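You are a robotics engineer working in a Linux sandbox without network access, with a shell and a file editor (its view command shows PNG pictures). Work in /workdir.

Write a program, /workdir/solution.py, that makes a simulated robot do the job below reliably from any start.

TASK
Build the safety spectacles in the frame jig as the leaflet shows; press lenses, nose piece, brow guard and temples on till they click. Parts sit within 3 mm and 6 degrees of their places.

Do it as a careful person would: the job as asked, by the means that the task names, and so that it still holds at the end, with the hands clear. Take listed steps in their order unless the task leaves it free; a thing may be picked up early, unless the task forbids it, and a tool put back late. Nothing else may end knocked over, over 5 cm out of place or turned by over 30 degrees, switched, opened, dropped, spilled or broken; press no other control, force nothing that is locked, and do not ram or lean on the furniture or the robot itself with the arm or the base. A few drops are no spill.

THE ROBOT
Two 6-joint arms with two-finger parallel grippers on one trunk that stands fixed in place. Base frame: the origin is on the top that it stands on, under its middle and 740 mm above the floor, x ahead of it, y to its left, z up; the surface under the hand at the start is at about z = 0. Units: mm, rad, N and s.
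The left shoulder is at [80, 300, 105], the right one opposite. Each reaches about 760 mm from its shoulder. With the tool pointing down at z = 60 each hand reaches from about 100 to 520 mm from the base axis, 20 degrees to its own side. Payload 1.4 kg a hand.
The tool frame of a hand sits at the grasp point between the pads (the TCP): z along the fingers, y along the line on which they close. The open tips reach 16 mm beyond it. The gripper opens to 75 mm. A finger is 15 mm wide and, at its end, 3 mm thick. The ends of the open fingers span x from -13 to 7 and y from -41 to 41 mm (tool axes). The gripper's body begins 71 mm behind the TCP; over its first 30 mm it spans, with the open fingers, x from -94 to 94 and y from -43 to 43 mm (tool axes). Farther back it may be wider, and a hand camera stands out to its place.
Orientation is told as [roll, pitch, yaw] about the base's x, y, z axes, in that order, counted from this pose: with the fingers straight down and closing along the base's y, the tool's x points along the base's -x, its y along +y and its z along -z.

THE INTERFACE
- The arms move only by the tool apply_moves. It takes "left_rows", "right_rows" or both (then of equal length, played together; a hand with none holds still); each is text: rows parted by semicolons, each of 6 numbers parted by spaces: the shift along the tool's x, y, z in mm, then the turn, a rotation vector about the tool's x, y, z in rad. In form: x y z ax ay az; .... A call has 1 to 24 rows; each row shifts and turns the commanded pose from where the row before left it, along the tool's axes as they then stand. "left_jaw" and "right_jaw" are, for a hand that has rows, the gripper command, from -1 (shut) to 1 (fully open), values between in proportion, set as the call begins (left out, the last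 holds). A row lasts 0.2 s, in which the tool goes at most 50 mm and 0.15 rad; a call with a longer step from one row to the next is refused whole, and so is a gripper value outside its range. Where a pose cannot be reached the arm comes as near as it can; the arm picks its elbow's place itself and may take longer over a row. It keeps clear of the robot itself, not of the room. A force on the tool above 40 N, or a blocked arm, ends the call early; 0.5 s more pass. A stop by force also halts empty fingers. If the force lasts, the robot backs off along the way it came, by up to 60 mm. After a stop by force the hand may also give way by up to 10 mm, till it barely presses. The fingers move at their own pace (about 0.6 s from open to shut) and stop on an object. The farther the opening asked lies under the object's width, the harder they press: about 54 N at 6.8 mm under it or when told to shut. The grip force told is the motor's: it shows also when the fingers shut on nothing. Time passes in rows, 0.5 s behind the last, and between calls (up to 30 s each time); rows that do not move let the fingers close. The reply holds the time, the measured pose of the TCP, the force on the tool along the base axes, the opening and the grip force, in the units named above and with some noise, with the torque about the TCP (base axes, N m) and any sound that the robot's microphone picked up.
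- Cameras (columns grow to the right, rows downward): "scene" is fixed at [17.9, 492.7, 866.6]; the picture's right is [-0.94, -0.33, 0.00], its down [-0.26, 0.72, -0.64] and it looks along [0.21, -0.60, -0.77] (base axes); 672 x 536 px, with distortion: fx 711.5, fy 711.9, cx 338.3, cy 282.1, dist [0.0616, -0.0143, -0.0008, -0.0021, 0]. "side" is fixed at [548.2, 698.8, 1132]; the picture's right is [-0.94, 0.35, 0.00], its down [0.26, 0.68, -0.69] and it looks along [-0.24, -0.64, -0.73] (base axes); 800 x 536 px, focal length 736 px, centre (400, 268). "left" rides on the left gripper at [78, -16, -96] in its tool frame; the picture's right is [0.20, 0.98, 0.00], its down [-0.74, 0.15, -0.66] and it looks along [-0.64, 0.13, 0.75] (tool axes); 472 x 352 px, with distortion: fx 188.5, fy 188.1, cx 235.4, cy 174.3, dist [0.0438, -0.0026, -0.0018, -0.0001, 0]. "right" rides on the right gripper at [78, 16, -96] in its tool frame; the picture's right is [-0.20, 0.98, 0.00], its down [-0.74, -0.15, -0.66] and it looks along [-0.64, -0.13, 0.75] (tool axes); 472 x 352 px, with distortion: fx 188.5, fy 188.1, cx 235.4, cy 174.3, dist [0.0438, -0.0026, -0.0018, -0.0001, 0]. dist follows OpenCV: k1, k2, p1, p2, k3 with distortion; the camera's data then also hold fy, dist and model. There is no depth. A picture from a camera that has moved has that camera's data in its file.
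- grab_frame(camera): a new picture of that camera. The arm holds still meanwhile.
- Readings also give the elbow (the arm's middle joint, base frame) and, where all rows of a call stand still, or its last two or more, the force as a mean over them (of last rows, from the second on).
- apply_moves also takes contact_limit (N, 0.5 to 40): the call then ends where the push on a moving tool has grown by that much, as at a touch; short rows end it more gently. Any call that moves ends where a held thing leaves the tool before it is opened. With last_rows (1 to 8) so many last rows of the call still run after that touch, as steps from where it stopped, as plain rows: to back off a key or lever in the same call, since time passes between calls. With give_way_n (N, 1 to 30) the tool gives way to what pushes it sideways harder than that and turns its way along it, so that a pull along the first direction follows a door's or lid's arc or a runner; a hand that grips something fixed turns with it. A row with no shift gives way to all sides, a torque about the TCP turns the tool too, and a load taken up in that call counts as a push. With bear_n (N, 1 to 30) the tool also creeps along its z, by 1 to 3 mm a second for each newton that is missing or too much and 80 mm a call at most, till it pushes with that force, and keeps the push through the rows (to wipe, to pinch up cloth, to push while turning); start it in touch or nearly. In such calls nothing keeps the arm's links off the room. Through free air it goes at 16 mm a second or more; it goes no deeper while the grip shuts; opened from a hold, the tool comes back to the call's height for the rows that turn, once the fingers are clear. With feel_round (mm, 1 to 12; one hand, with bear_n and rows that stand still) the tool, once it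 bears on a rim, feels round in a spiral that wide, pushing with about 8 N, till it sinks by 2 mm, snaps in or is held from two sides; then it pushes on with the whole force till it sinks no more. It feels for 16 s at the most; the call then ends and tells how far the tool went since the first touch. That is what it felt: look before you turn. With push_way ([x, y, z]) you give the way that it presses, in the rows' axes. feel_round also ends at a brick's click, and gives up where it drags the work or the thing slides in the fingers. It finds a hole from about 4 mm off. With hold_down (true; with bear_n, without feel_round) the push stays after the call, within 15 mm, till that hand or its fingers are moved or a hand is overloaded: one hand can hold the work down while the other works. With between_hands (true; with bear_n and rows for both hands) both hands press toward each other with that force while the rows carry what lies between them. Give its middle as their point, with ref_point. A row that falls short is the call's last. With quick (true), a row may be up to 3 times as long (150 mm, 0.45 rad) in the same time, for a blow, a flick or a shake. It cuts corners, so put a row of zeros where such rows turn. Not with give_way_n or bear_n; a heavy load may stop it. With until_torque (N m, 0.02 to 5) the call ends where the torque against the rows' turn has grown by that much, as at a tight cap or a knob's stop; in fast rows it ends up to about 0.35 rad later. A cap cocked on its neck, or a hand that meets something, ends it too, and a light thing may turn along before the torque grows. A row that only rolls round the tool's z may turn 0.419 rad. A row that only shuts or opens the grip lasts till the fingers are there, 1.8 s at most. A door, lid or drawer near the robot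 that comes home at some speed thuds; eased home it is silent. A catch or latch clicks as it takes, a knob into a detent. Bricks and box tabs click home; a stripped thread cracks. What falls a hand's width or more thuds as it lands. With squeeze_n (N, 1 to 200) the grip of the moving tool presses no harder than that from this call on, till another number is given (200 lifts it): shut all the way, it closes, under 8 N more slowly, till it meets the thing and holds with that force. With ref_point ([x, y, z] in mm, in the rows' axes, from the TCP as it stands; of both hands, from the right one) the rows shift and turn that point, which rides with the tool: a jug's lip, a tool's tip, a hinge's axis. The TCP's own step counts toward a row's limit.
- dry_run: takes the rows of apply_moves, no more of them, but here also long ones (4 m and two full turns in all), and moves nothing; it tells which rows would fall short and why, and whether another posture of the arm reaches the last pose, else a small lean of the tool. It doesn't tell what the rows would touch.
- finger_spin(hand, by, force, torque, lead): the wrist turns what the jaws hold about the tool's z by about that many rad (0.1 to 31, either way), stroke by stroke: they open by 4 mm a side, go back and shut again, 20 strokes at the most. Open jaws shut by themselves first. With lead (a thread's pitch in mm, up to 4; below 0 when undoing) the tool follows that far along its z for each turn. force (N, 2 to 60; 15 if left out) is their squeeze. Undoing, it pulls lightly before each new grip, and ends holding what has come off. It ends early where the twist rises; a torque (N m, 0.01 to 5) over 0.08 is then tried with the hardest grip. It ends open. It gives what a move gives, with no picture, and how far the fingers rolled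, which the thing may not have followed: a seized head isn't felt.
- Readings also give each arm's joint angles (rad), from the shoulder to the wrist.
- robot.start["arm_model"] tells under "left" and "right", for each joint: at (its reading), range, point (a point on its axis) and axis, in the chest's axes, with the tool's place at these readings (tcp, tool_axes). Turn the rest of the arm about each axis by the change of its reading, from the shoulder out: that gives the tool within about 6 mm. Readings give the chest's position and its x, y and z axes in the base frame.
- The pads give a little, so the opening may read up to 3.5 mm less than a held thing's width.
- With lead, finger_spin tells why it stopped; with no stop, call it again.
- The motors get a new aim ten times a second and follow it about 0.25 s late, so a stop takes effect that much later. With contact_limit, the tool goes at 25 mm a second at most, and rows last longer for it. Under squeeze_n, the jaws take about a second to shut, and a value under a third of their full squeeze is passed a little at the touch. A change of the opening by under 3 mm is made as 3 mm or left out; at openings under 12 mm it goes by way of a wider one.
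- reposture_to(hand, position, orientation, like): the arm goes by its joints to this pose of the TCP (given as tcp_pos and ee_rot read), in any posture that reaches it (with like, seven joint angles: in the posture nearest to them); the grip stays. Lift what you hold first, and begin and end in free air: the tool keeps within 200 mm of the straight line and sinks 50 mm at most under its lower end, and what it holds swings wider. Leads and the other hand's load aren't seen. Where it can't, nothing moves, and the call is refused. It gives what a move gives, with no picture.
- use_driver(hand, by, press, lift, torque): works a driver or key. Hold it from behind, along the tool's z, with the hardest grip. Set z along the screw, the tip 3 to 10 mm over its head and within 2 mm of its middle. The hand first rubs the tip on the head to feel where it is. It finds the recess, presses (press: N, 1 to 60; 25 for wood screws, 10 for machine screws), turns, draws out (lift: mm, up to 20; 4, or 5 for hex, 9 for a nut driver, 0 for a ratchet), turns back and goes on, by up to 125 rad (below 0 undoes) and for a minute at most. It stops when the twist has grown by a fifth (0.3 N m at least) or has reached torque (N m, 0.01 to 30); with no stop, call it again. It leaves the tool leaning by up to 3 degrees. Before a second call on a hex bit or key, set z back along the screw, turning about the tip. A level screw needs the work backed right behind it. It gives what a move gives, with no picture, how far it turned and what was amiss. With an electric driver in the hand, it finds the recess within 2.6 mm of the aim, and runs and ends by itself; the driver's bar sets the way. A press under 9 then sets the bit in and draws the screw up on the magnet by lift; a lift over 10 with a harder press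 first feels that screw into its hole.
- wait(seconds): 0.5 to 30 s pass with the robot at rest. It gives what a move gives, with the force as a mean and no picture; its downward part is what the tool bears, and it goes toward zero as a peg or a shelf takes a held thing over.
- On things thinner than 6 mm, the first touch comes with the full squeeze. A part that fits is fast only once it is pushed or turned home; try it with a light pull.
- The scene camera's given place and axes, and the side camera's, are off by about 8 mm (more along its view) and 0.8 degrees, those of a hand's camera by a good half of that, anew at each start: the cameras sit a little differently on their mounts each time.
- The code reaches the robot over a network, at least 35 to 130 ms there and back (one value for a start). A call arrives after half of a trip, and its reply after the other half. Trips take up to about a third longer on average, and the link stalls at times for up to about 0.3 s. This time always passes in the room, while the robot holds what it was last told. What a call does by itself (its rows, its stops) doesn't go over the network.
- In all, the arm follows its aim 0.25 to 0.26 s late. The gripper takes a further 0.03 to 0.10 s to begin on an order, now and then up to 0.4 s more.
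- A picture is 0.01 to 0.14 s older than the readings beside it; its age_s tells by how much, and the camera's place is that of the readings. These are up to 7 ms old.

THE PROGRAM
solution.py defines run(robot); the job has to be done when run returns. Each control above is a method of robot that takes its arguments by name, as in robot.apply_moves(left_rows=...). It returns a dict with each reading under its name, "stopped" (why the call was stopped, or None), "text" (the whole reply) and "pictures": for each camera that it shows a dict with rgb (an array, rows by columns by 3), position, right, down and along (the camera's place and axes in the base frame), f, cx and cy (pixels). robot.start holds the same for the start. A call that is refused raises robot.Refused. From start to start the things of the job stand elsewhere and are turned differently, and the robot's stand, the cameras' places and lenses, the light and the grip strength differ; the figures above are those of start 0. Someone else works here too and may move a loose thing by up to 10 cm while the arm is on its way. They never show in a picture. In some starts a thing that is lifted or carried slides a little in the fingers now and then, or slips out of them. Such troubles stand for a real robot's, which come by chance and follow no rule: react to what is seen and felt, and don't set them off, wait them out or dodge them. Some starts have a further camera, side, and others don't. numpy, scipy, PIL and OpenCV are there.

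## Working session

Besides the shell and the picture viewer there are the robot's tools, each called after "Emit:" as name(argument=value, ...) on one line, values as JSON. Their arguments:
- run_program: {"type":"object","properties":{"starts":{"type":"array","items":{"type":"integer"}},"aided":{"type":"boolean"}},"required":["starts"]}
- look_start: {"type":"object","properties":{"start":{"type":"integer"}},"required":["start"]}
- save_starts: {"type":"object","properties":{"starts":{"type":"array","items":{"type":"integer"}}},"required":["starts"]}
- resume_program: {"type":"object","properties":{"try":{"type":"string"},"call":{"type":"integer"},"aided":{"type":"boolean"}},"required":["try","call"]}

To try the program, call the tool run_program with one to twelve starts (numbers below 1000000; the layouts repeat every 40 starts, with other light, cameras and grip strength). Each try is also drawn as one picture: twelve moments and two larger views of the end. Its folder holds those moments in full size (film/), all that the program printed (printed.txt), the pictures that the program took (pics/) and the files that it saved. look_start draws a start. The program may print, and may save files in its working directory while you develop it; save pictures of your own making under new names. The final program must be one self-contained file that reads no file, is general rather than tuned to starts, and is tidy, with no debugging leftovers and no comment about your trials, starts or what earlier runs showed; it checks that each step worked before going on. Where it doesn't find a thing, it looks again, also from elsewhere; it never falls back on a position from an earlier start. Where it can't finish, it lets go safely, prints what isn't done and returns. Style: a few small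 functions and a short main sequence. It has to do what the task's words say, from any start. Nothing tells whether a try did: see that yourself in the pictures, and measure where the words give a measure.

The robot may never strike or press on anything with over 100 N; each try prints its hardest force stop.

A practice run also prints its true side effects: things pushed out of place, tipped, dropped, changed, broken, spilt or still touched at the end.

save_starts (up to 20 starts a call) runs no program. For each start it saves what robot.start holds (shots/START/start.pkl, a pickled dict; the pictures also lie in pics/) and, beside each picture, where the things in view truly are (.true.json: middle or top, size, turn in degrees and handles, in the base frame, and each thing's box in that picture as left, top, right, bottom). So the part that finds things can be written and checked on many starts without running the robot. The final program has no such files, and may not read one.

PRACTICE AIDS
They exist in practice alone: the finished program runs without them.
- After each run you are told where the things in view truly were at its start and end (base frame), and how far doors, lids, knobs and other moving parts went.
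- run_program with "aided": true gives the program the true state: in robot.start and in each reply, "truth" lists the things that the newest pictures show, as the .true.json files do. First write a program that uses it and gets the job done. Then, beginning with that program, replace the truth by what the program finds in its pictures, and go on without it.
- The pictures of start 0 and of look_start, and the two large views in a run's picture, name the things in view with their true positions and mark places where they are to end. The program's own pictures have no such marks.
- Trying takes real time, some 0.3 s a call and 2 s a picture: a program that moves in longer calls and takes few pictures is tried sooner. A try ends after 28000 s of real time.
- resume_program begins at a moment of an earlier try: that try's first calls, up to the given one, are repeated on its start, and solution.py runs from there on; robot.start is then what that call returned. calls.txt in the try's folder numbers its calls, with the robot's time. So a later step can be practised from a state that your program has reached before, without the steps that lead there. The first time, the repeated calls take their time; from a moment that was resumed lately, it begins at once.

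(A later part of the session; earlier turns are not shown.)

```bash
        if clearance([box for box in blocks if box[1][:2].min() < 1000], point[None] + (0, 0, 5)) > 30 + norm(part.shape.high):
            yield shift(*point) @ turn(z=bench.dice.uniform(0, 360)) @ rests[bench.dice.integers(len(rests))]


def turn_on_table(bench, part, costs, wanted):
    """Sets the part down again so that a wanted grip gets at it. Tells whether there is such a way."""
    grips = [grip for grip, cost in zip(part.grips, costs) if cost < np.inf]
    plans = []
    for place in free_places(bench, part, part.rests[:1]):
        first = table_costs(bench, part, shift(z=1) @ place, grips) + costs[costs < np.inf]
        if first.min() < np.inf:
            plans.append((first.min() + 2 * table_costs(bench, part, place, wanted).min(), grips[first.argmin()], place))
            if sum(plan[0] < np.inf for plan in plans) > 5:
                break
    cost, grip, place = min(plans, key=lambda plan: plan[0], default=(np.inf, None, None))
    if cost < np.inf:
        pick(bench, part, grip)
        put_down(bench, part, place)
    return cost < np.inf


def passes(bench, part, giver, held, width, grips):
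    """Ways to hand the part over, as the giver's joint angles and the taker's grip, the easiest first."""
    taker, dice = bench.other(giver), bench.dice
    choices = dice.integers(len(grips), size=6000)
    places = np.array([pose(axes, MEETING[:3, 3] + dice.uniform([-30, -20, -30], [50, 80, 30]))
                       for axes in Rotation.random(len(choices), random_state=dice).as_matrix()])
    tools = places @ inv(held), places @ np.array([grips[k].tool for k in choices])
    natural = [arm.solve(arm.home @ shift(z=-80))[0] is not None and
               tool[:, :3, 2] @ np.r_[(MEETING[:3, 3] - arm.pivots[0])[:2] / 500, -0.7] > 0.45
               for arm, tool in zip((giver, taker), tools)]
    keep = np.flatnonzero(natural[0] & natural[1])
    if not len(keep):
        return
    (giving, a), (taking, b) = giver.solve(tools[0][keep]), taker.solve(tools[1][keep])
    waiting, c = taker.solve(tools[1][keep] @ shift(z=-35))
    spare = np.min([a, b, c], 0)
    costs = np.array([grips[k].cost for k in choices[keep]]) + 0.3 / np.maximum(spare, 1e-3)
    for k in [k for k in np.argsort(costs) if spare[k] > 0.15]:
        grip = grips[choices[keep[k]]]
        bare = [(each[..., :21 + len(hand_points(0)), :] if each.ndim > 1 else each[:21 + len(hand_points(0))])
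                for each in giver.body(giving[k], width + 12)]
        if (bench.room(taker, [taking[k], waiting[k]], grip.width + 24, part, bare).min() > 6
                and bench.room(giver, [giving[k]], width, part, taker.body(waiting[k], 0))[0] > 6):
            yield giving[k], grip


def hand_over(bench, part, giver, angles, grip):
    taker = bench.other(giver)
    bench.travel(giver, angles)
    taker.jaws(grip.width + 24)
    place = giver.tool() @ giver.held
    bench.travel(taker, taker.solve(place @ grip.tool @ shift(z=-35))[0][0])
    for back, mm in ((14, 6), (0, 3)):
        fit = refit(bench, taker.look(), part, place, mm, mm)
        if fit.quality < 0.5:
            raise Trouble(f"the {part.name} is not as expected in the hand")
        place = fit.place
        taker.glide(place @ grip.tool @ shift(z=-back), 5)
    close_on(taker, part, place, grip)
    let_go(giver)
    giver.glide(giver.tool() @ shift(z=-35))


def turn_in_the_air(bench, part, costs, wanted):
    """Passes the part to the left hand and takes it back in a wanted grip."""
    right, left = bench.right, bench.left
    for k in np.argsort(costs)[:min(6, np.isfinite(costs).sum())]:
        first = part.grips[k]
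        for (_, second), _ in zip(passes(bench, part, right, inv(first.tool), first.width, part.grips), range(8)):
            if next(passes(bench, part, left, inv(second.tool), second.width, wanted), None):
                pick(bench, part, first)
                for giver, grips in ((right, [second]), (left, wanted)):
                    plan = next(passes(bench, part, giver, giver.held, giver.opening(), grips), None)
                    if plan is None:
                        raise Trouble(f"no way to pass the {part.name} from hand to hand")
                    hand_over(bench, part, giver, *plan)
                return
    raise Trouble(f"no way to turn the {part.name}")


def fetch(bench, part):
    """Gets the part into the right hand in a grip that suits its seat."""
    at_seat = seat_costs(bench, part)
    wanted = [grip._replace(cost=cost) for grip, cost in zip(part.grips, at_seat) if cost < at_seat.min() + 2]
    for _ in range(4):
        locate(bench, part)
        here = table_costs(bench, part, part.place, part.grips)
        print(part.name, "grips", np.isfinite(here).sum(), np.isfinite(at_seat).sum(), "best", (here / 2 + at_seat).min(), at_seat.min())  #D
        if not np.isfinite(here).any() or not wanted:
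            raise Trouble(f"no way to grip the {part.name}")
        if np.isfinite(here + at_seat).any():
            return pick(bench, part, part.grips[np.argmin(here / 2 + at_seat)])
        if part.shape is not NOSE or not turn_on_table(bench, part, here, wanted):
            return turn_in_the_air(bench, part, here, wanted)
    raise Trouble(f"the {part.name} would not lie right")


# ---------------------------------------------------------------- fitting parts

def height(bench, part):
    """How far the held part is over its seat."""
    return (inv(bench.frame @ part.seat) @ bench.right.tool() @ bench.right.held)[2, 3]


def sight(bench, part):
    """Looks where the frame is, and that the part has not slid in the fingers."""
    arm = bench.right
    view = arm.look()
    sight_frame(bench, view)
    snap(bench, [view], part, view.tool @ arm.held)  #D
    print("   off", fmt(arm.tool() @ arm.held, bench.frame @ part.seat))  #D


def engage(bench, part):
    """Lowers the held part onto its peg or into its rim."""
    arm = bench.right
    seat = bench.frame @ part.seat
    bench.travel(arm, arm.solve(seat @ shift(z=part.entry + 15) @ inv(arm.held))[0][0])
    sight(bench, part)
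    for x, y in ((0, 0), (0, 0), (0, 1.2), (0, -1.2), (1.2, 0), (-1.2, 0)):
        seat = bench.frame @ part.seat
        goal = arm.solve(seat @ shift(z=part.entry) @ inv(arm.held), arm.angles())[0][0]
        arm.glide(arm.tool(arm.landing(goal, arm.held, seat[2, 3] + part.entry + 6)), 4)
        for _ in range(3):
            before = bench.frame @ part.seat
            arm.line_up(arm.held, before @ shift(x, y, part.entry), 0.25)
            sight(bench, part)
            if norm((bench.frame @ part.seat - before)[:2, 3]) < 0.4:
                break
        level = (bench.frame @ part.seat)[2, 3] + part.entry
        arm.land(arm.held, level - 3)
        state(bench, part, "landed")  #D
        arm.land(arm.held, level - 6)
        state(bench, part, "landed")  #D
        if height(bench, part) < part.entry - 2.5 or part.entry < 3:
            return
        sight(bench, part)  #D
        arm.rise(8)
    raise Trouble(f"the {part.name} does not find its seat")


def press(bench, part, rider):
    """Presses harder and harder till the part clicks. Tells whether it did."""
    arm, heard = bench.right, bench.right.snaps
    for force in (6, 12, 17, 22, 27, 32):
        arm.push(rider, force)
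        state(bench, part, force, rider)  #D
        if arm.snaps > heard:
            break
    arm.play([arm.angles()] * 3)
    return arm.snaps > heard


def press_with_tips(bench, part, point):
    arm = bench.right
    arm.rise(part.shape.high[2] + 8)
    arm.jaws(0)
    sight_frame(bench, arm.look())
    goal = bench.frame @ part.seat @ shift(*point)
    goal[:3, :3] = arm.tool()[:3, :3]
    arm.glide(shift(z=5) @ goal @ inv(TIPS), 5)
    arm.line_up(TIPS, goal, 1)
    arm.land(TIPS, goal[2, 3] - 2)
    return press(bench, part, TIPS)


def fit(bench, part):
    """Puts the held part on its seat and presses it home."""
    arm, heard = bench.right, bench.right.snaps
    engage(bench, part)
    if part.entry > 8:
        arm.glide(bench.frame @ part.seat @ shift(z=-3) @ inv(arm.held), 2.5)
        state(bench, part, "down")  #D
    if part.clicks and part.entry > 3 and arm.snaps == heard:
        arm.jaws(0)
        press(bench, part, arm.held)
    sight(bench, part)  #D
    let_go(arm, 8)
    part.place, part.fitted = bench.frame @ part.seat, True
    if part.clicks and arm.snaps == heard and part.shape is not TEMPLE:
        press_with_tips(bench, part, (0, 0, 5 if part.entry < 3 else 13))
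    arm.rise(part.entry + 20)
    print("FITTED", part.name, arm.snaps - heard)  #D


# ---------------------------------------------------------------- the job

def prepare(bench):
    """Clears the hands, learns the cameras' and joints' errors, and finds the frame and the parts."""
    right, left = bench.right, bench.left
    for arm in (right, left):
        arm.glide(shift(z=50) @ arm.tool() @ turn(y=-12), 30)
        for _ in range(4):
            if find_eye(arm):
                break
            arm.glide(shift(x=-30, z=10) @ arm.tool() @ turn(y=-8, z=20), 30)
    bench.park(left)
    find_frame(bench)
    calibrate(bench, right, 7, 175)
    bench.park(right)
    search(bench, bench.parts[6:] + bench.parts[:6])
    bench.unseen = []
    for part in bench.parts[6:]:
        locate(bench, part)
    bench.park(right)
    calibrate(bench, left, 3, 230)
    bench.park(left)


def run(robot):
    bench = Bench(robot)
    prepare(bench)
    for part in bench.parts:
        for _ in range(3):
            try:
                if not bench.right.load:
                    fetch(bench, part)
                inspect(bench, part)
                fit(bench, part)
                break
            except Trouble as trouble:
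                print("TROUBLE", robot.n, trouble)
    bench.park(bench.right)
EOF
python - <<'EOF'
s=open('dev/harness.py').read()
s=s.replace("_run=globals","""def state(b,part,tag,rider=None):
    R=b.right; rider=R.held if rider is None else rider; print('    ',tag,b.robot.n,fmt(R.tool()@rider,b.frame@part.seat)[:3 if rider is TIPS else 6],'F',R.reply['right_wrist_force'],'w',R.opening())
_run=globals""")
open('dev/harness.py','w').write(s)
s=open('dev/fake.py').read()
s=s.replace("if s.sound: r['sound']=s.sound","if s.sound: r['heard']=s.sound").replace("s.t+=.2\n","s.t+=.2; old=s.q[h],s.T[h]\n")
s=s.replace("""                if room[0]<-.005""","""                low=carry(s.T[h],(1.4,0,16)); hp=s.hold.get(h)
                if hp and (s.T[h]@hp[1])[2,3]<hp[0].seat[2,3] and apart(s.T[h]@hp[1],s.F@hp[0].seat)[0]<15 or not hp and s.w[h]<1 and low[2]<29:
                    s.q[h],s.T[h]=old
                    if q[0][1]-s.q[h][1]>.06: s.sound='snap'
                if room[0]<-.005 and room[0]>-1 and (np.minimum(q[0]-s.arms[h].limits[:,0],s.arms[h].limits[:,1]-q[0])<0).any()""")
s=s.replace("'shield':(110,150,200)","'shield':(100,125,160)")
open('dev/fake.py','w').write(s)
EOF
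python dev/build.py && time python dev/fake.py 1 | grep -v "^cal\|^     \|^  frame\|^   off" | cut -c1-170 | head -70
```

```text
== start 1
eye right [-0.14  0.03  0.43  0.02  0.05 -0.  ] 1.0
eye left [-0.1   0.13  0.34 -0.04  0.03 -0.01] 1.0
Traceback (most recent call last):
  File "solution.py", line 1344, in run
    try: globals().get('main',_run)(r)
  File "solution.py", line 1309, in run
    prepare(bench)
    ~~~~~~~^^^^^^^
  File "solution.py", line 1295, in prepare
    find_frame(bench)
    ~~~~~~~~~~^^^^^^^
  File "solution.py", line 869, in find_frame
    place = spot_frame(bench, view)
  File "solution.py", line 863, in spot_frame
    fits = spot(view, hidden(bench, view), FRAME, UPRIGHT, lambda point: 100 < point[0] < 480 and abs(point[1]) < 500)
  File "solution.py", line 791, in hidden
    things += [(MAST, np.eye(4))] * (view.camera[2, 3] > 600)
TypeError: can't multiply sequence by non-int of type 'numpy.bool'

cpu 2 s, 3 pics
time 5.100000000000002
real	0m5.544s
user	0m4.597s
sys	0m0.219s
```

```bash
cd /workdir && wc -l src/*.py dev/*.py && cat src/a_geo.py src/b_shapes.py
```

```text
    65 src/a_geo.py
   137 src/b_shapes.py
   196 src/c_vision.py
   203 src/d_arm.py
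   182 src/e_bench.py
   224 src/f_look.py
   313 src/g_job.py
    13 dev/L.py
    21 dev/an10.py
    21 dev/an8.py
    21 dev/an9.py
    70 dev/arm.py
    41 dev/ba.py
    35 dev/ba2.py
    39 dev/base.py
     7 dev/build.py
    24 dev/c0.py
    17 dev/cal.py
    36 dev/cal2.py
    26 dev/cal3.py
    28 dev/cal4.py
    16 dev/cal5.py
    24 dev/col.py
    31 dev/det.py
     7 dev/dry.py
    18 dev/ex1.py
    43 dev/ex10.py
    19 dev/ex11.py
    20 dev/ex2.py
    29 dev/ex3.py
    24 dev/ex4.py
    28 dev/ex5.py
    25 dev/ex6.py
    32 dev/ex7.py
    17 dev/ex8.py
    28 dev/ex9.py
    63 dev/fake.py
     9 dev/fg0.py
    55 dev/fg1.py
    42 dev/fg2.py
    24 dev/fr.py
    23 dev/geo.py
    25 dev/harness.py
    36 dev/kin.py
    12 dev/mont.py
    13 dev/ms.py
    10 dev/plot.py
    35 dev/sh1.py
     7 dev/sh2.py
    34 dev/sh3.py
    17 dev/show.py
    19 dev/sn.py
    16 dev/stiff.py
    13 dev/tr.py
   102 dev/vis.py
  2635 total
"""Builds the safety spectacles in the frame jig. Lengths are in mm, poses are 4 x 4 matrices."""
from collections import namedtuple
from itertools import product

import cv2
import numpy as np
from numpy.linalg import inv, norm
from scipy.optimize import least_squares
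from scipy.spatial import cKDTree
from scipy.spatial.transform import Rotation


class Trouble(Exception):
    """A step did not work."""


# ---------------------------------------------------------------- poses

def pose(axes=np.eye(3), at=(0, 0, 0)):
    result = np.eye(4)
    result[:3, :3], result[:3, 3] = axes, at
    return result


def shift(x=0, y=0, z=0):
    return pose(at=(x, y, z))


def turn(x=0, y=0, z=0):
    """A turn by degrees about x, then y, then z."""
    return pose(Rotation.from_euler("xyz", (x, y, z), degrees=True).as_matrix())


def carry(frame, points):
    return np.asarray(points) @ frame[:3, :3].T + frame[:3, 3]


def twist(frame, step):
    """The pose shifted by step[:3] and turned about its own origin by the rotation vector step[3:]."""
    return pose(cv2.Rodrigues(np.array(step[3:], float))[0] @ frame[:3, :3], frame[:3, 3] + step[:3])


def gap(goal, start):
    """The twist that takes start to goal."""
    spin = Rotation.from_matrix(goal[..., :3, :3] @ np.swapaxes(start[..., :3, :3], -1, -2))
    return np.concatenate([goal[..., :3, 3] - start[..., :3, 3], spin.as_rotvec()], -1)


def apart(one, other):
    """Distance and angle in degrees between two poses."""
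    step = gap(one, other)
    return norm(step[:3]), np.degrees(norm(step[3:]))


def trust(mm, degrees):
    """Weight of a pose that is known within so many mm and degrees."""
    return np.diag(np.r_[np.broadcast_to(mm, 3), np.radians(np.broadcast_to(degrees, 3))] ** -2.0)


def ramp(value, low, high):
    return np.clip((value - low) / (high - low), 0, 1)


DOWN = turn(y=180)



# ---------------------------------------------------------------- paints

def tints(colours):
    """Red and blue against green, and the green itself."""
    logs = np.log(colours + 8)
    return logs[..., 0] - logs[..., 1], logs[..., 2] - logs[..., 1], colours[..., 1]


# tone falls from 1 to 0 across a thing's edge; patch tells where a colour is plainly the thing's
Paint = namedtuple("Paint", "tone patch")
NAVY = Paint(lambda red, blue, green: 0.4 * ramp(blue - red, -0.05, 0.3) + 0.6 * ramp(green, 190, 60),
             lambda red, blue, green: (blue > 0.14) & (green < 90))
BLACK = Paint(lambda red, blue, green: ramp(green, 170, 50),
              lambda red, blue, green: (abs(blue) < 0.14) & (abs(red) < 0.12) & (green < 88))
GREY = Paint(lambda red, blue, green: ramp(green, 125, 60), BLACK.patch)
YELLOW = Paint(lambda red, blue, green: ramp(-blue, 0.15, 0.7) * ramp(red, 0.5, 0.35),
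               lambda red, blue, green: (blue < -0.35) & (red < 0.3) & (red > 0))
ORANGE = Paint(lambda red, blue, green: ramp(red, 0.1, 0.5), lambda red, blue, green: red > 0.33)
SKY = Paint(lambda red, blue, green: ramp(blue, 0.01, 0.2), lambda red, blue, green: (blue > 0.11) & (green > 72))
NAVY_AND_ORANGE = Paint(lambda *tint: np.maximum(NAVY.tone(*tint), ORANGE.tone(*tint)),
                        lambda *tint: NAVY.patch(*tint) | ORANGE.patch(*tint))

# ---------------------------------------------------------------- shapes
# Parts are drawn as they sit in the frame: x along the brow, y toward the brow, z up.

def oblong(x0, x1, y0, y1):
    return np.array([[x0, y0], [x1, y0], [x1, y1], [x0, y1]], float)


def strip(start, end, width):
    start, end = np.array(start), np.array(end)
    side = (end - start)[::-1] * [1, -1] / norm(end - start) * width / 2
    return np.array([start - side, start + side, end + side, end - side])


def rounded(corners, radii, steps=4):
    corners, outline = np.array(corners, float), []
    for k, radius in enumerate(np.broadcast_to(radii, len(corners))):
        back, on = (leg / norm(leg) for leg in corners[[k - 1, (k + 1) % len(corners)]] - corners[k])
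        half = np.arccos(back @ on) / 2
        middle = (back + on) / norm(back + on) / np.sin(half)
        for t in np.linspace(0, 1, steps + 1 if radius else 1):
            ray = (back * (1 - t) + on * t) / np.tan(half) - middle
            outline.append(corners[k] + radius * (middle + ray / norm(ray)))
    return np.array(outline)


def prism(outline, low, high, holes=(), axes=(0, 1, 2)):
    """A solid as pairs of matching loops: its outline first, then its holes."""
    return [[np.c_[loop, np.full(len(loop), level)][:, axes] for level in (low, high)] for loop in (outline, *holes)]


def mirrored(solids, axis=0):
    return [[[loop * (1 - 2 * np.eye(3)[axis]) for loop in pair] for pair in solid] for solid in solids]


class Shape:
    """Solids, points along their edges, and their paint."""

    def __init__(self, solids, paint=None, spacing=1.5):
        self.solids, self.paint = solids, paint
        pairs = [pair for solid in solids for pair in solid]
        starts = np.vstack([np.vstack([a, b, a]) for a, b in pairs])
        edges = np.vstack([np.vstack([np.roll(a, -1, 0), np.roll(b, -1, 0), b]) for a, b in pairs]) - starts
        lengths = norm(edges, axis=1)
        counts = np.maximum(1, np.round(lengths / spacing)).astype(int)
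        along = np.concatenate([(np.arange(n) + 0.5) / n for n in counts])
        self.points = np.repeat(starts, counts, 0) + np.repeat(edges, counts, 0) * along[:, None]
        self.directions = np.repeat(edges / lengths[:, None], counts, 0)
        self.low, self.high = starts.min(0), starts.max(0)
        self.middle = (self.low + self.high) / 2


def frame_solids():
    half = rounded([(0, -0.8), (9.1, -0.8), (15.9, -25), (59.7, -25), (62.4, 6.2), (73.7, 6.2), (73.7, 25), (0, 25)],
                   [0, 0, 13, 13, 0, 0, 0, 0])[1:-1]
    outline = np.vstack([half, half[::-1] * [-1, 1]])
    corners = np.array([(11.5, 13.2), (20.4, -18.9), (54.2, -18.9), (56.9, 13.2)])
    opening = rounded(corners, 6.9)
    seat = rounded((corners - corners.mean(0)) * 1.13 + corners.mean(0), 8.9)
    side = [prism(oblong(64.5, 73.7, 6.2, 25), 26.8, 30), prism(oblong(66, 72, 9, 21), 35.2, 37.5),
            prism(rounded(oblong(28.3, 31.7, 19.3, 22.7), 1.6, 1), 26.8, 32)]
    return [prism(outline, 22, 24.2, [opening, opening * [-1, 1]]),
            prism(outline, 24.2, 26.85, [seat, seat * [-1, 1]])] + side + mirrored(side)


def lens_solids():
    return [prism(rounded([(-26, 18), (-16.2, -17.8), (21, -17.8), (24, 18)], 8.8), 0, 5)]


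def nose_solids():
    leg = [prism(strip((4.54, -4.3), (9.95, -20.3), 3), 0, 12)]
    return [prism(rounded(oblong(-6, 6, -6.2, 6), 0.8, 2), 0, 12)] + leg + mirrored(leg)


def guard_solids():
    lengths = (np.linspace(start, start + 26, 4) for start in (-52, -26, 0, 26))
    return [prism(np.vstack([np.c_[x, 12.3 + 6.7 * (x / 52) ** 2], [(x[-1], 0), (x[0], 0)]]), -4, 4, axes=(0, 2, 1))
            for x in lengths]


def shield_solids():
    plate = rounded([(6.9, 0), (6.9, 42), (-8.9, 42), (-34.2, 13.8), (-34.2, 0)], [0, 3, 3, 3, 0], 2)
    return [prism(plate, 4.2, 5.8, axes=(2, 0, 1)), prism(oblong(-3.5, 4.2, -5.8, 5.8), 0, 3.8)]


def temple_solids():
    sideways = (2, 0, 1)
    return [prism(oblong(-3.1, 3.1, -5.7, 5.7), 0, 14),
            prism(np.array([(-5.6, 14), (5.6, 14), (3.1, 76), (-3.1, 76)]), -2.1, 2.1, axes=sideways),
            prism(oblong(-3.6, 3.6, 76, 94), -2.8, 2.8, axes=sideways),
            prism(strip((-1.4, 93), (-16.9, 118), 7.7), -2.8, 2.8, axes=sideways)]


def finger_solids(opening):
    """Both fingers in the tool frame: at each z their far and near x, inner y, and near and far outer y."""
    levels = [(16, -4.2, 6.8, 0, 2.45, 1.3), (0, -17.9, 7, 0, 5.2, 4.2),
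              (-12, -28.4, 7.3, 0.7, 7.2, 6), (-58, -72, 7.8, 3.6, 26, 19.5)]
    loops = [np.array([(far, inner, z), (near, inner, z), (near, outer, z), (far, rear, z)]) + (0, opening / 2, 0)
             for z, far, near, inner, outer, rear in levels]
    finger = [[[a, b]] for a, b in zip(loops, loops[1:])]
    return finger + mirrored(finger, 1)


def palm_solids(opening):
    return [prism(oblong(-92, 9, -26 - opening / 2, 26 + opening / 2), -74, -58),
            prism(oblong(-42, 42, -43, 43), -105, -70)]


FRAME = Shape(frame_solids(), NAVY)
RIGHT_LENS, LEFT_LENS = Shape(lens_solids(), BLACK), Shape(mirrored(lens_solids()), BLACK)
NOSE = Shape(nose_solids(), YELLOW, 1)
GUARD = Shape(guard_solids(), ORANGE)
RIGHT_SHIELD, LEFT_SHIELD = Shape(shield_solids(), SKY, 1), Shape(mirrored(shield_solids()), SKY, 1)
TEMPLE = Shape(temple_solids(), NAVY_AND_ORANGE, 1)
```

```bash
cd /workdir && cat src/c_vision.py src/d_arm.py
```

```text
# ---------------------------------------------------------------- vision

FINE = 4  # masks are drawn this many times finer than the picture


def camera_pose(picture):
    axes = Rotation.from_matrix(np.c_[picture["right"], picture["down"], picture["along"]])
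    return pose(axes.as_matrix(), picture["position"])


def peek(mask, spots):
    columns, rows = np.round(spots).astype(int).T
    return mask[np.clip(rows, 0, mask.shape[0] - 1), np.clip(columns, 0, mask.shape[1] - 1)] > 0


def across(steps):
    return steps[:, ::-1] * [1, -1] / np.maximum(norm(steps, axis=1), 1e-9)[:, None]


class View:
    """A picture and the pose of its camera."""

    def __init__(self, picture, camera):
        self.camera = camera
        self.rgb = picture["rgb"].astype(np.float32)
        bright = self.rgb[self.rgb.min(-1) >= np.percentile(self.rgb.min(-1), 75)]
        self.rgb *= 195 / np.median(bright, 0)
        self.size = np.array(self.rgb.shape[1::-1])
        self.focal = np.array([picture["f"], picture.get("fy", picture["f"])])
        self.centre = np.array([picture["cx"], picture["cy"]])
        self.lens = np.array(picture.get("dist", np.zeros(5)), float)

    def pixels(self, local):
        k1, k2, p1, p2, k3 = self.lens
        x, y = (local[:, :2] / np.maximum(local[:, 2:], 1)).T
        r = np.minimum(x * x + y * y, 6)
        gain = 1 + r * (k1 + r * (k2 + r * k3))
        return self.centre + self.focal * np.c_[x * gain + 2 * p1 * x * y + p2 * (r + 2 * x * x),
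                                                y * gain + 2 * p2 * x * y + p1 * (r + 2 * y * y)]

    def project(self, points):
        return self.pixels(carry(inv(self.camera), points))

    def rays(self, pixels):
        camera = np.array([[self.focal[0], 0, self.centre[0]], [0, self.focal[1], self.centre[1]], [0, 0, 1]])
        flat = cv2.undistortPoints(np.array(pixels, float).reshape(-1, 1, 2), camera, self.lens)[:, 0]
        return np.c_[flat, np.ones(len(flat))] @ self.camera[:3, :3].T

    def ground(self, pixels, level):
        """The points at a level that pixels show."""
        rays = self.rays(pixels)
        return self.camera[:3, 3] + rays * (level - self.camera[2, 3]) / np.minimum(rays[:, 2:], -1e-3)

    def spots(self, local):
        """Where points in the camera's frame lie in a mask, which has no distortion."""
        return np.clip((local[:, :2] / np.maximum(local[:, 2:], 1) * self.focal + self.centre) * FINE, -3e4, 3e4)

    def mask(self, things):
        """The silhouette of things, each given as solids and a pose."""
        mask = np.zeros(self.size[::-1] * FINE, np.uint8)
        for solids, place in things:
            local = inv(self.camera) @ place
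            for solid in solids:
                if carry(local, np.vstack(solid[0]))[:, 2].min() < 5:
                    continue
                pairs = [[np.round(8 * self.spots(carry(local, loop))).astype(np.int32) for loop in pair]
                         for pair in solid]
                for loops in zip(*pairs):
                    cv2.fillPoly(mask, loops, 1, shift=3)
                for a, b in pairs:
                    for wall in np.stack([a, np.roll(a, -1, 0), np.roll(b, -1, 0), b], 1):
                        cv2.fillConvexPoly(mask, wall, 1, shift=3)
        return mask

    def outline(self, shape, place, hidden):
        """The shape's points that lie on its visible outline, their pixels and their outward normals."""
        local = inv(self.camera) @ place
        points, ahead = carry(local, shape.points), carry(local, shape.points + 0.1 * shape.directions)
        mask, spots, pixels = self.mask([(shape.solids, place)]), self.spots(points), self.pixels(points)
        steps = self.spots(ahead) - spots
        outward = np.where(peek(mask, spots + 1.7 * across(steps)), -1, 1)[:, None]
        normals = across(steps) * outward
        keep = (points[:, 2] > 10) & (pixels > 4).all(1) & (pixels < self.size - 5).all(1)
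        keep &= norm(steps, axis=1) * points[:, 2] > 0.03 * FINE * self.focal[0]
        for reach in (-FINE, -1.7, 1.7, 2 * FINE):
            keep &= peek(mask, spots + reach * normals) == (reach < 0)
        for reach in (-2, 0, 2.5):
            keep &= ~peek(hidden, spots + reach * FINE * normals)
        return shape.points[keep], pixels[keep], (across(self.pixels(ahead) - pixels) * outward)[keep]

    def straightened(self):
        """The picture as masks are laid out."""
        flat = (np.mgrid[:self.size[0], :self.size[1]].T.reshape(-1, 2) - self.centre) / self.focal
        return self.colours(self.pixels(np.c_[flat, np.ones(len(flat))]).reshape(*self.size[::-1], 2))

    def colours(self, pixels):
        pixels = pixels.astype(np.float32)
        return cv2.remap(self.rgb, pixels[..., 0], pixels[..., 1], cv2.INTER_LINEAR, borderMode=cv2.BORDER_REPLICATE)

    def edges(self, tone, pixels, normals, reach):
        """Along each normal, the pixel where the thing's colour ends, and how clear that edge is."""
        offsets = np.arange(-2 * reach - 5, 2 * reach + 6) / 2
        lines = pixels[:, None] + offsets[:, None] * normals[:, None]
        colours = sum(self.colours(lines + side * across(normals)[:, None]) for side in (-0.7, 0, 0.7)) / 3
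        likeness, slope = tone(*tints(colours)), norm(colours[:, 2:] - colours[:, :-2], axis=2)
        slope = (slope[:, :-2] + 2 * slope[:, 1:-1] + slope[:, 2:]) / 4
        before, here, after, offsets = slope[:, 2:-4], slope[:, 3:-3], slope[:, 4:-2], offsets[5:-5]
        clear = np.clip(likeness[:, 2:-8] - likeness[:, 8:-2], 0, 1) * np.minimum(here / 15, 1)
        clear *= (here >= before) & (here >= after)
        best = np.arange(len(pixels)), np.argmax(clear * np.sqrt(here) * np.exp(-0.7 * (offsets / reach) ** 2), 1)
        bend = np.minimum(before[best] - 2 * here[best] + after[best], -1e-6)
        offset = offsets[best[1]] + np.clip((before[best] - after[best]) / bend, -1, 1) / 4
        return pixels + offset[:, None] * normals, clear[best]


class Fit:
    """The pose that lays a shape's outline on the edges in views, given with masks of what is hidden there.

    prior is the weight of the guess, weight that of the result, and quality the share of the outline that was found.
    """

    def __init__(self, shape, sights, guess, prior, reaches=(6, 4, 2, 2), start=None):
        self.place, self.weight, self.quality, self.count = guess if start is None else start, prior, 0, 0
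        for reach in reaches:
            outlines = [(view, *view.outline(shape, self.place, hidden)) for view, hidden in sights]
            self.matches = [(view, points, normals, *view.edges(shape.paint.tone, pixels, normals, reach))
                            for view, points, pixels, normals in outlines if len(points)]
            if not self.matches:
                return
            clear = np.concatenate([match[-1] for match in self.matches])
            for scale in (reach / 2, reach / 3, reach / 4):
                self.improve(np.minimum(3 * clear, 1) * (clear > 0.08), scale, guess, prior)
        found = (np.abs(self.misses(self.place)) < 0.8) & (clear > 0.08)
        self.quality, self.count = found.mean(), found.sum()

    def misses(self, place):
        return np.concatenate([((view.project(carry(place, points)) - edges) * normals).sum(1)
                               for view, points, normals, edges, _ in self.matches])

    def improve(self, weights, scale, guess, prior):
        misses = self.misses(self.place)
        slopes = np.stack([(self.misses(twist(self.place, step)) - misses) / step.max()
                           for step in np.diag([1e-2] * 3 + [1e-4] * 3)])
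        weighted = slopes * weights / (1 + (misses / scale) ** 2) ** 2 / max(scale, 1) ** 2
        self.weight = weighted @ slopes.T + prior
        pull = weighted @ misses + prior @ gap(self.place, guess)
        self.place = twist(self.place, -np.linalg.solve(self.weight, pull))


def best_fit(shape, sights, guess, prior, spread):
    """The best of the fits that start at the guess and so many mm around it."""
    steps = np.vstack([np.zeros(3), spread * np.eye(3), -spread * np.eye(3)])
    rough = max((Fit(shape, sights, guess, prior, (10, 6, 3), shift(*step) @ guess) for step in steps),
                key=lambda fit: fit.count * fit.quality)
    return Fit(shape, sights, guess, prior, (3, 2, 2), rough.place)



def patches(view, hidden, paint, allowed):
    """The rim of each patch of a paint that lies over allowed ground, and how far each pixel is from that patch."""
    covered = cv2.dilate(hidden[::FINE, ::FINE], np.ones((3, 3))) > 0
    painted = paint.patch(*tints(cv2.GaussianBlur(view.straightened(), (0, 0), 0.7))) & ~covered
    painted = cv2.morphologyEx(painted.astype(np.uint8), cv2.MORPH_OPEN, np.ones((2, 2)))
    painted = cv2.morphologyEx(painted, cv2.MORPH_CLOSE, np.ones((4, 4)))
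    for rim in sorted(cv2.findContours(painted, cv2.RETR_EXTERNAL, cv2.CHAIN_APPROX_NONE)[0], key=len, reverse=True):
        ray = view.camera[:3, :3] @ np.r_[((rim.min(0) + rim.max(0))[0] / 2 - view.centre) / view.focal, 1]
        if len(rim) > 16 and ray[2] < -0.2 and allowed(view.camera[:3, 3] - ray * (view.camera[2, 3] - 15) / ray[2]):
            outside = cv2.drawContours((~covered).astype(np.uint8), [rim], 0, 0, -1)
            yield rim[:, 0], ray, cv2.distanceTransform(outside, cv2.DIST_L2, 3)


def spot(view, hidden, shape, rests, allowed):
    """Fits of a shape, lying in one of its rests, to the patches of its paint."""
    fits, points = [], shape.points[::len(shape.points) // 200 + 1]
    places = [turn(z=yaw) @ rest for rest in rests for yaw in range(0, 360, 12)]
    clouds = np.array([carry(place, points) for place in places])
    middles = (clouds.min(1) + clouds.max(1)) / 2
    for rim, ray, distance in patches(view, hidden, shape.paint, allowed):
        depths = (middles[:, 2] - view.camera[2, 3]) / ray[2]
        if not 0.4 < norm(np.ptp(rim, axis=0)) * depths[0] / view.focal[0] / norm(shape.high - shape.low) < 1.8:
            continue
        moves = view.camera[:3, 3] + depths[:, None] * ray - middles
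        for _ in range(2):
            spots = view.spots(carry(inv(view.camera), (clouds + moves[:, None]).reshape(-1, 3)))
            spots = spots.reshape(len(places), -1, 2) / FINE
            off = (rim.min(0) + rim.max(0) - spots.min(1) - spots.max(1)) / 2
            step = off * depths[:, None] / view.focal @ view.camera[:3, :2].T
            moves += step - ray * step[:, 2:] / ray[2]
        columns, rows = np.clip(spots, 0, view.size - 1).round().astype(int).T
        costs = distance[rows, columns].mean(0) + [cKDTree(each).query(rim)[0].mean() for each in spots]
        for k in np.argsort(costs)[:4]:
            fit = Fit(shape, [(view, hidden)], shift(*moves[k]) @ places[k], trust([9, 9, 4], [2, 2, 12]), (5, 3, 2, 2))
            fit.misfit = costs[k] / norm(np.ptp(rim, axis=0))
            fits.append(fit)
    return sorted(fits, key=lambda fit: fit.misfit - fit.quality / 4)


# ---------------------------------------------------------------- arms

JOINTS = [0, 1, 3, 4, 5, 6]
SHOULDER = np.eye(6)[1]
GAIN = np.array([80, 80, 80, 10, 10, 10]) * 1e3  # N mm for each rad that a joint is off its aim
DRAG = np.array([4, 13, 10, 9, 9, 9]) * 1e-3  # rad by which friction keeps a joint behind its aim
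WRIST_BALLS = np.array([(80, 0, -104, 30), (77, 0, -131, 38), (0, 0, -112, 46), (0, 0, -145, 38),
                        (0, 42, -85, 22), (0, -42, -85, 22)], float)
LINK_RADIUS = 38
TIPS = shift(1.4, 0, 16)


def hand_points(opening):
    """Points that cover the fingers and the palm."""
    loops = [a + (b - a) * t for solid in finger_solids(opening) for a, b in solid for t in (0, 1 / 3, 2 / 3, 0.99)]
    fingers = [np.linspace(loop[k], loop[k + 1], int(np.ptp(loop[:, 0]) ** 0.5) + 1) for loop in loops for k in (0, 2)]
    palm = product(np.linspace(-92, 40, 12), np.linspace(-1, 1, 7) * (26 + opening / 2), [-71])
    return np.vstack(fingers + [point for point in palm if point[0] < 10 or abs(point[1]) < 44])


class Arm:
    """One arm. Its joint angles are the true ones as far as they are known: the readings plus bias."""

    def __init__(self, robot, side):
        self.robot, self.side, self.reply = robot, side, robot.start
        model, chest = robot.start["arm_model"][side], np.array(robot.start["chest position"])
        self.zero, self.limits, self.pivots, axes = (np.array(model[key], float)[JOINTS]
                                                     for key in ("at", "range", "point", "axis"))
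        self.pivots, self.axes = self.pivots + chest, axes / norm(axes, axis=1)[:, None]
        self.home = pose(Rotation.from_matrix(np.array(model["tool_axes"]).T).as_matrix(), model["tcp"] + chest)
        self.bias, self.offset, self.lag = np.zeros(6), np.zeros(3), DRAG.copy()
        self.mount = inv(self.reading()) @ camera_pose(robot.start["pictures"][side])
        self.eye = self.mount  # where the camera truly sits on the tool
        self.aim = self.reading()
        self.load = self.held = None  # the part in the fingers and its pose in the tool
        self.snaps = 0  # how many were heard

    def correct(self, bias, offset):
        """Takes on errors of the joint readings and of the base's place."""
        move = shift(*(offset - self.offset))
        self.pivots, self.home, self.aim = carry(move, self.pivots), move @ self.home, move @ self.aim
        self.bias, self.offset = bias, offset

    def chain(self, angles):
        """Tool poses, joint pivots and joint axes for rows of joint angles."""
        angles = np.atleast_2d(angles)
        links, pivots, axes = np.tile(np.eye(4), (len(angles), 1, 1)), [], []
        for change, pivot, axis in zip((angles - self.zero).T, self.pivots, self.axes):
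            pivots.append(links[:, :3, :3] @ pivot + links[:, :3, 3])
            axes.append(links[:, :3, :3] @ axis)
            step = np.tile(np.eye(4), (len(angles), 1, 1))
            step[:, :3, :3] = Rotation.from_rotvec(change[:, None] * axis).as_matrix()
            step[:, :3, 3] = pivot - step[:, :3, :3] @ pivot
            links = links @ step
        return links @ self.home, np.stack(pivots, 1), np.stack(axes, 1)

    def tool(self, angles=None):
        return self.chain(self.angles() if angles is None else angles)[0][0]

    def rates(self, angles, point):
        """How a point that rides with the tool shifts and turns with each joint."""
        _, pivots, axes = self.chain(angles)
        return np.c_[np.cross(axes[0], point - pivots[0]), axes[0]].T

    def solve(self, tools, seed=None):
        """Joint angles for tool poses, and how far they stay from their limits (negative: out of reach)."""
        tools = np.reshape(tools, (-1, 4, 4))
        angles = np.tile([0, 0.45, 1.4, 1.2, 1.57, 0] if seed is None else seed, (len(tools), 1))
        if seed is None:
            angles[:, 0] = np.arctan2(*(tools[:, :2, 3] - 150 * tools[:, :2, 2] - self.pivots[0, :2]).T[::-1])
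            angles[:, 5] = angles[:, 0] - np.arctan2(-tools[:, 0, 1], tools[:, 1, 1])
        for _ in range(30):
            now, pivots, axes = self.chain(angles)
            miss = gap(tools, now) * [1, 1, 1, 200, 200, 200]
            if np.abs(miss).max() < 1e-3:
                break
            rates = np.concatenate([np.cross(axes, now[:, None, :3, 3] - pivots), 200 * axes], 2)
            step = np.linalg.solve(rates @ rates.transpose(0, 2, 1) + np.eye(6), rates @ miss[..., None])[..., 0]
            angles += step / np.maximum(1, np.abs(step).max(1) / 0.4)[:, None]
        angles[:, 5] = (angles[:, 5] + np.pi) % (2 * np.pi) - np.pi
        room = np.minimum(angles - self.bias - self.limits[:, 0], self.limits[:, 1] - angles + self.bias).min(1)
        room = np.minimum(room, np.minimum(2.7 - angles[:, 2], 1.3 - np.abs(angles[:, 4] - np.pi / 2)))
        return angles, np.where(norm(miss, axis=1) < 0.5, room, -1)

    def reading(self):
        return (pose(Rotation.from_euler("xyz", self.reply[self.side + "_ee_rot"]).as_matrix(),
                     self.offset + self.reply[self.side + "_tcp_pos"]) @ DOWN)

    def angles(self, reading=None):
        seed = np.array(self.reply[self.side + "_joint angles"])[JOINTS]
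        return self.solve(self.reading() if reading is None else reading, seed)[0][0] + self.bias

    def opening(self):
        return self.reply[self.side + "_gripper_width"]

    def body(self, angles, opening):
        """Centres and radii of balls that cover the links, the wrist, the hand and its load."""
        tools, pivots, _ = self.chain(angles)
        points = hand_points(opening)
        radii = 0.06 * (16 - points[:, 2])
        if self.load:
            points = np.vstack([points, carry(self.held, self.load.shape.points[::12])])
        hand = np.vstack([WRIST_BALLS[:, :3], points]) @ tools[:, :3, :3].transpose(0, 2, 1) + tools[:, None, :3, 3]
        links = np.stack([pivots[:, k] + (pivots[:, k + 1] - pivots[:, k]) * t for k, count in enumerate((1, 6, 6, 2))
                          for t in np.arange(count) / count], 1)
        return (np.hstack([links, hand]),
                np.r_[np.full(15, LINK_RADIUS), WRIST_BALLS[:, 3], radii, np.zeros(len(points) - len(radii))])

    def play(self, angles, opening=None, **options):
        """Sends the aim through rows of joint angles."""
        if opening is not None:
            options[self.side + "_jaw"] = float(np.clip(opening / 37.5 - 1, -1, 1))
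        rows = []
        for aim in self.chain(np.array(angles) - self.bias)[0]:
            step = gap(inv(self.aim) @ aim, np.eye(4))
            count = int(max(norm(step[:3]) / 48, norm(step[3:]) / 0.145)) + 1
            back = Rotation.from_rotvec(np.outer(np.arange(count), -step[3:] / count))
            rows += [" ".join(f"{value:.5f}" for value in np.r_[moved, step[3:]] / count)
                     for moved in back.apply(step[:3])]
            self.aim = aim
        for first in range(0, len(rows), 24):
            self.reply = self.robot.apply_moves(**{self.side + "_rows": "; ".join(rows[first:first + 24])}, **options)
            self.snaps += "snap" in str(self.reply.get("heard"))
            if self.reply.get("heard"): print("   heard", self.robot.n, self.reply["heard"])  #D
            if self.reply["stopped"] or "out of reach" in self.reply["text"]:
                print("STOP", self.robot.n, self.reply["stopped"], [l for l in self.reply["text"].split("\n") if "reach" in l])  #D
                self.aim = self.reading()
                raise Trouble(f"the {self.side} arm was stopped: {self.reply['stopped'] or 'out of reach'}")

    def between(self, start, goal, pace):
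        """Joint angles on the way from start to goal, so many mm apart."""
        probe = self.chain(np.linspace(start, goal, 9))[0]
        steps = gap(probe[1:], probe[:-1])
        length = 8 * max(norm(steps[:, :3], axis=1).max(), 250 * norm(steps[:, 3:], axis=1).max())
        return list(np.linspace(start, goal, int(length / pace) + 2)[1:])

    def glide(self, tool, pace=8, opening=None):
        """Moves the tool on a straight line, aiming past the joints' friction."""
        start = self.angles()
        here = self.tool(start)
        step = gap(tool, here)
        count = int(max(norm(step[:3]), 200 * norm(step[3:])) / pace) + 1
        way = self.solve([twist(here, step * t) for t in np.linspace(0, 1, count + 1)[1:]], start)[0]
        way = np.clip(way, *(self.limits.T + self.bias + [[0.025], [-0.025]]))
        way += DRAG * np.clip((way[-1] - start) / 0.004, -1, 1)
        self.play(list(way) + [way[-1]], opening)

    def rise(self, height, pace=8):
        self.glide(shift(z=height) @ self.tool(), pace)

    def jaws(self, opening, squeeze=200):
        self.play([self.angles()] * 5, opening, squeeze_n=squeeze)

    def landing(self, angles, rider, level):
        """The joint angles after the shoulder alone has taken a pose that rides with the tool to a level."""
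        for _ in range(3):
            point = (self.tool(angles) @ rider)[:3, 3]
            angles = angles + SHOULDER * (level - point[2]) / self.rates(angles, point)[2, 1]
        return angles

    def nudge(self, change):
        """Turns joints by a little. They stick, so each takes a run-up, and its lag is learnt."""
        moving, goal = change != 0, self.angles() + change
        back, ahead = goal - moving * (0.02 + DRAG), goal + moving * self.lag
        self.play([back, back, ahead, ahead])
        self.lag = np.clip(self.lag + 0.6 * moving * np.clip(goal - self.angles(), -0.005, 0.005), 0, 0.025)

    def line_up(self, rider, goal, within):
        """Sets the wrist so that a landing takes the rider to within so many mm of the goal."""
        for _ in range(10):
            landing = self.landing(self.angles(), rider, goal[2, 3])
            place = self.tool(landing) @ rider
            rates = self.rates(landing, place[:3, 3])
            rates = (rates - np.outer(rates[:, 1], rates[2] / rates[2, 1]))[[0, 1, 5], 3:]
            change = np.linalg.solve(rates, gap(goal, place)[[0, 1, 5]])
            change *= np.abs(change) > within / np.array([240, 190, 35])
            if not change.any():
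                break
            self.nudge(np.r_[0, 0, 0, np.clip(change, -0.05, 0.05)])
        print("     line", _, gap(goal, place)[[0, 1, 5]] * [1, 1, 57.3], self.lag * 1e3)  #D

    def land(self, rider, level):
        """Takes the rider to a level by the shoulder alone, while friction holds the other joints."""
        start = self.angles()
        goal = self.landing(start, rider, level)
        drag = SHOULDER * self.lag * np.sign(goal - start)
        self.play([angles + drag for angles in self.between(start, goal, 2) + [goal]])

    def push(self, rider, force):
        """Bears straight down on the rider with about that force."""
        start = self.angles()
        extra = -force * self.rates(start, (self.tool(start) @ rider)[:3, 3])[2] / GAIN + SHOULDER * DRAG
        self.play([start + extra * share for share in (0.8, 0.9, 1, 1)])

    def look(self):
        """A view from the hand's camera; it keeps the joint readings that go with it."""
        picture = self.robot.grab_frame(camera=self.side)["pictures"][self.side]
        angles = self.angles(shift(*self.offset) @ camera_pose(picture) @ inv(self.mount))
        view = View(picture, self.tool(angles) @ self.eye)
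        view.readings, view.tool = angles - self.bias, self.tool(angles)
        return view
```

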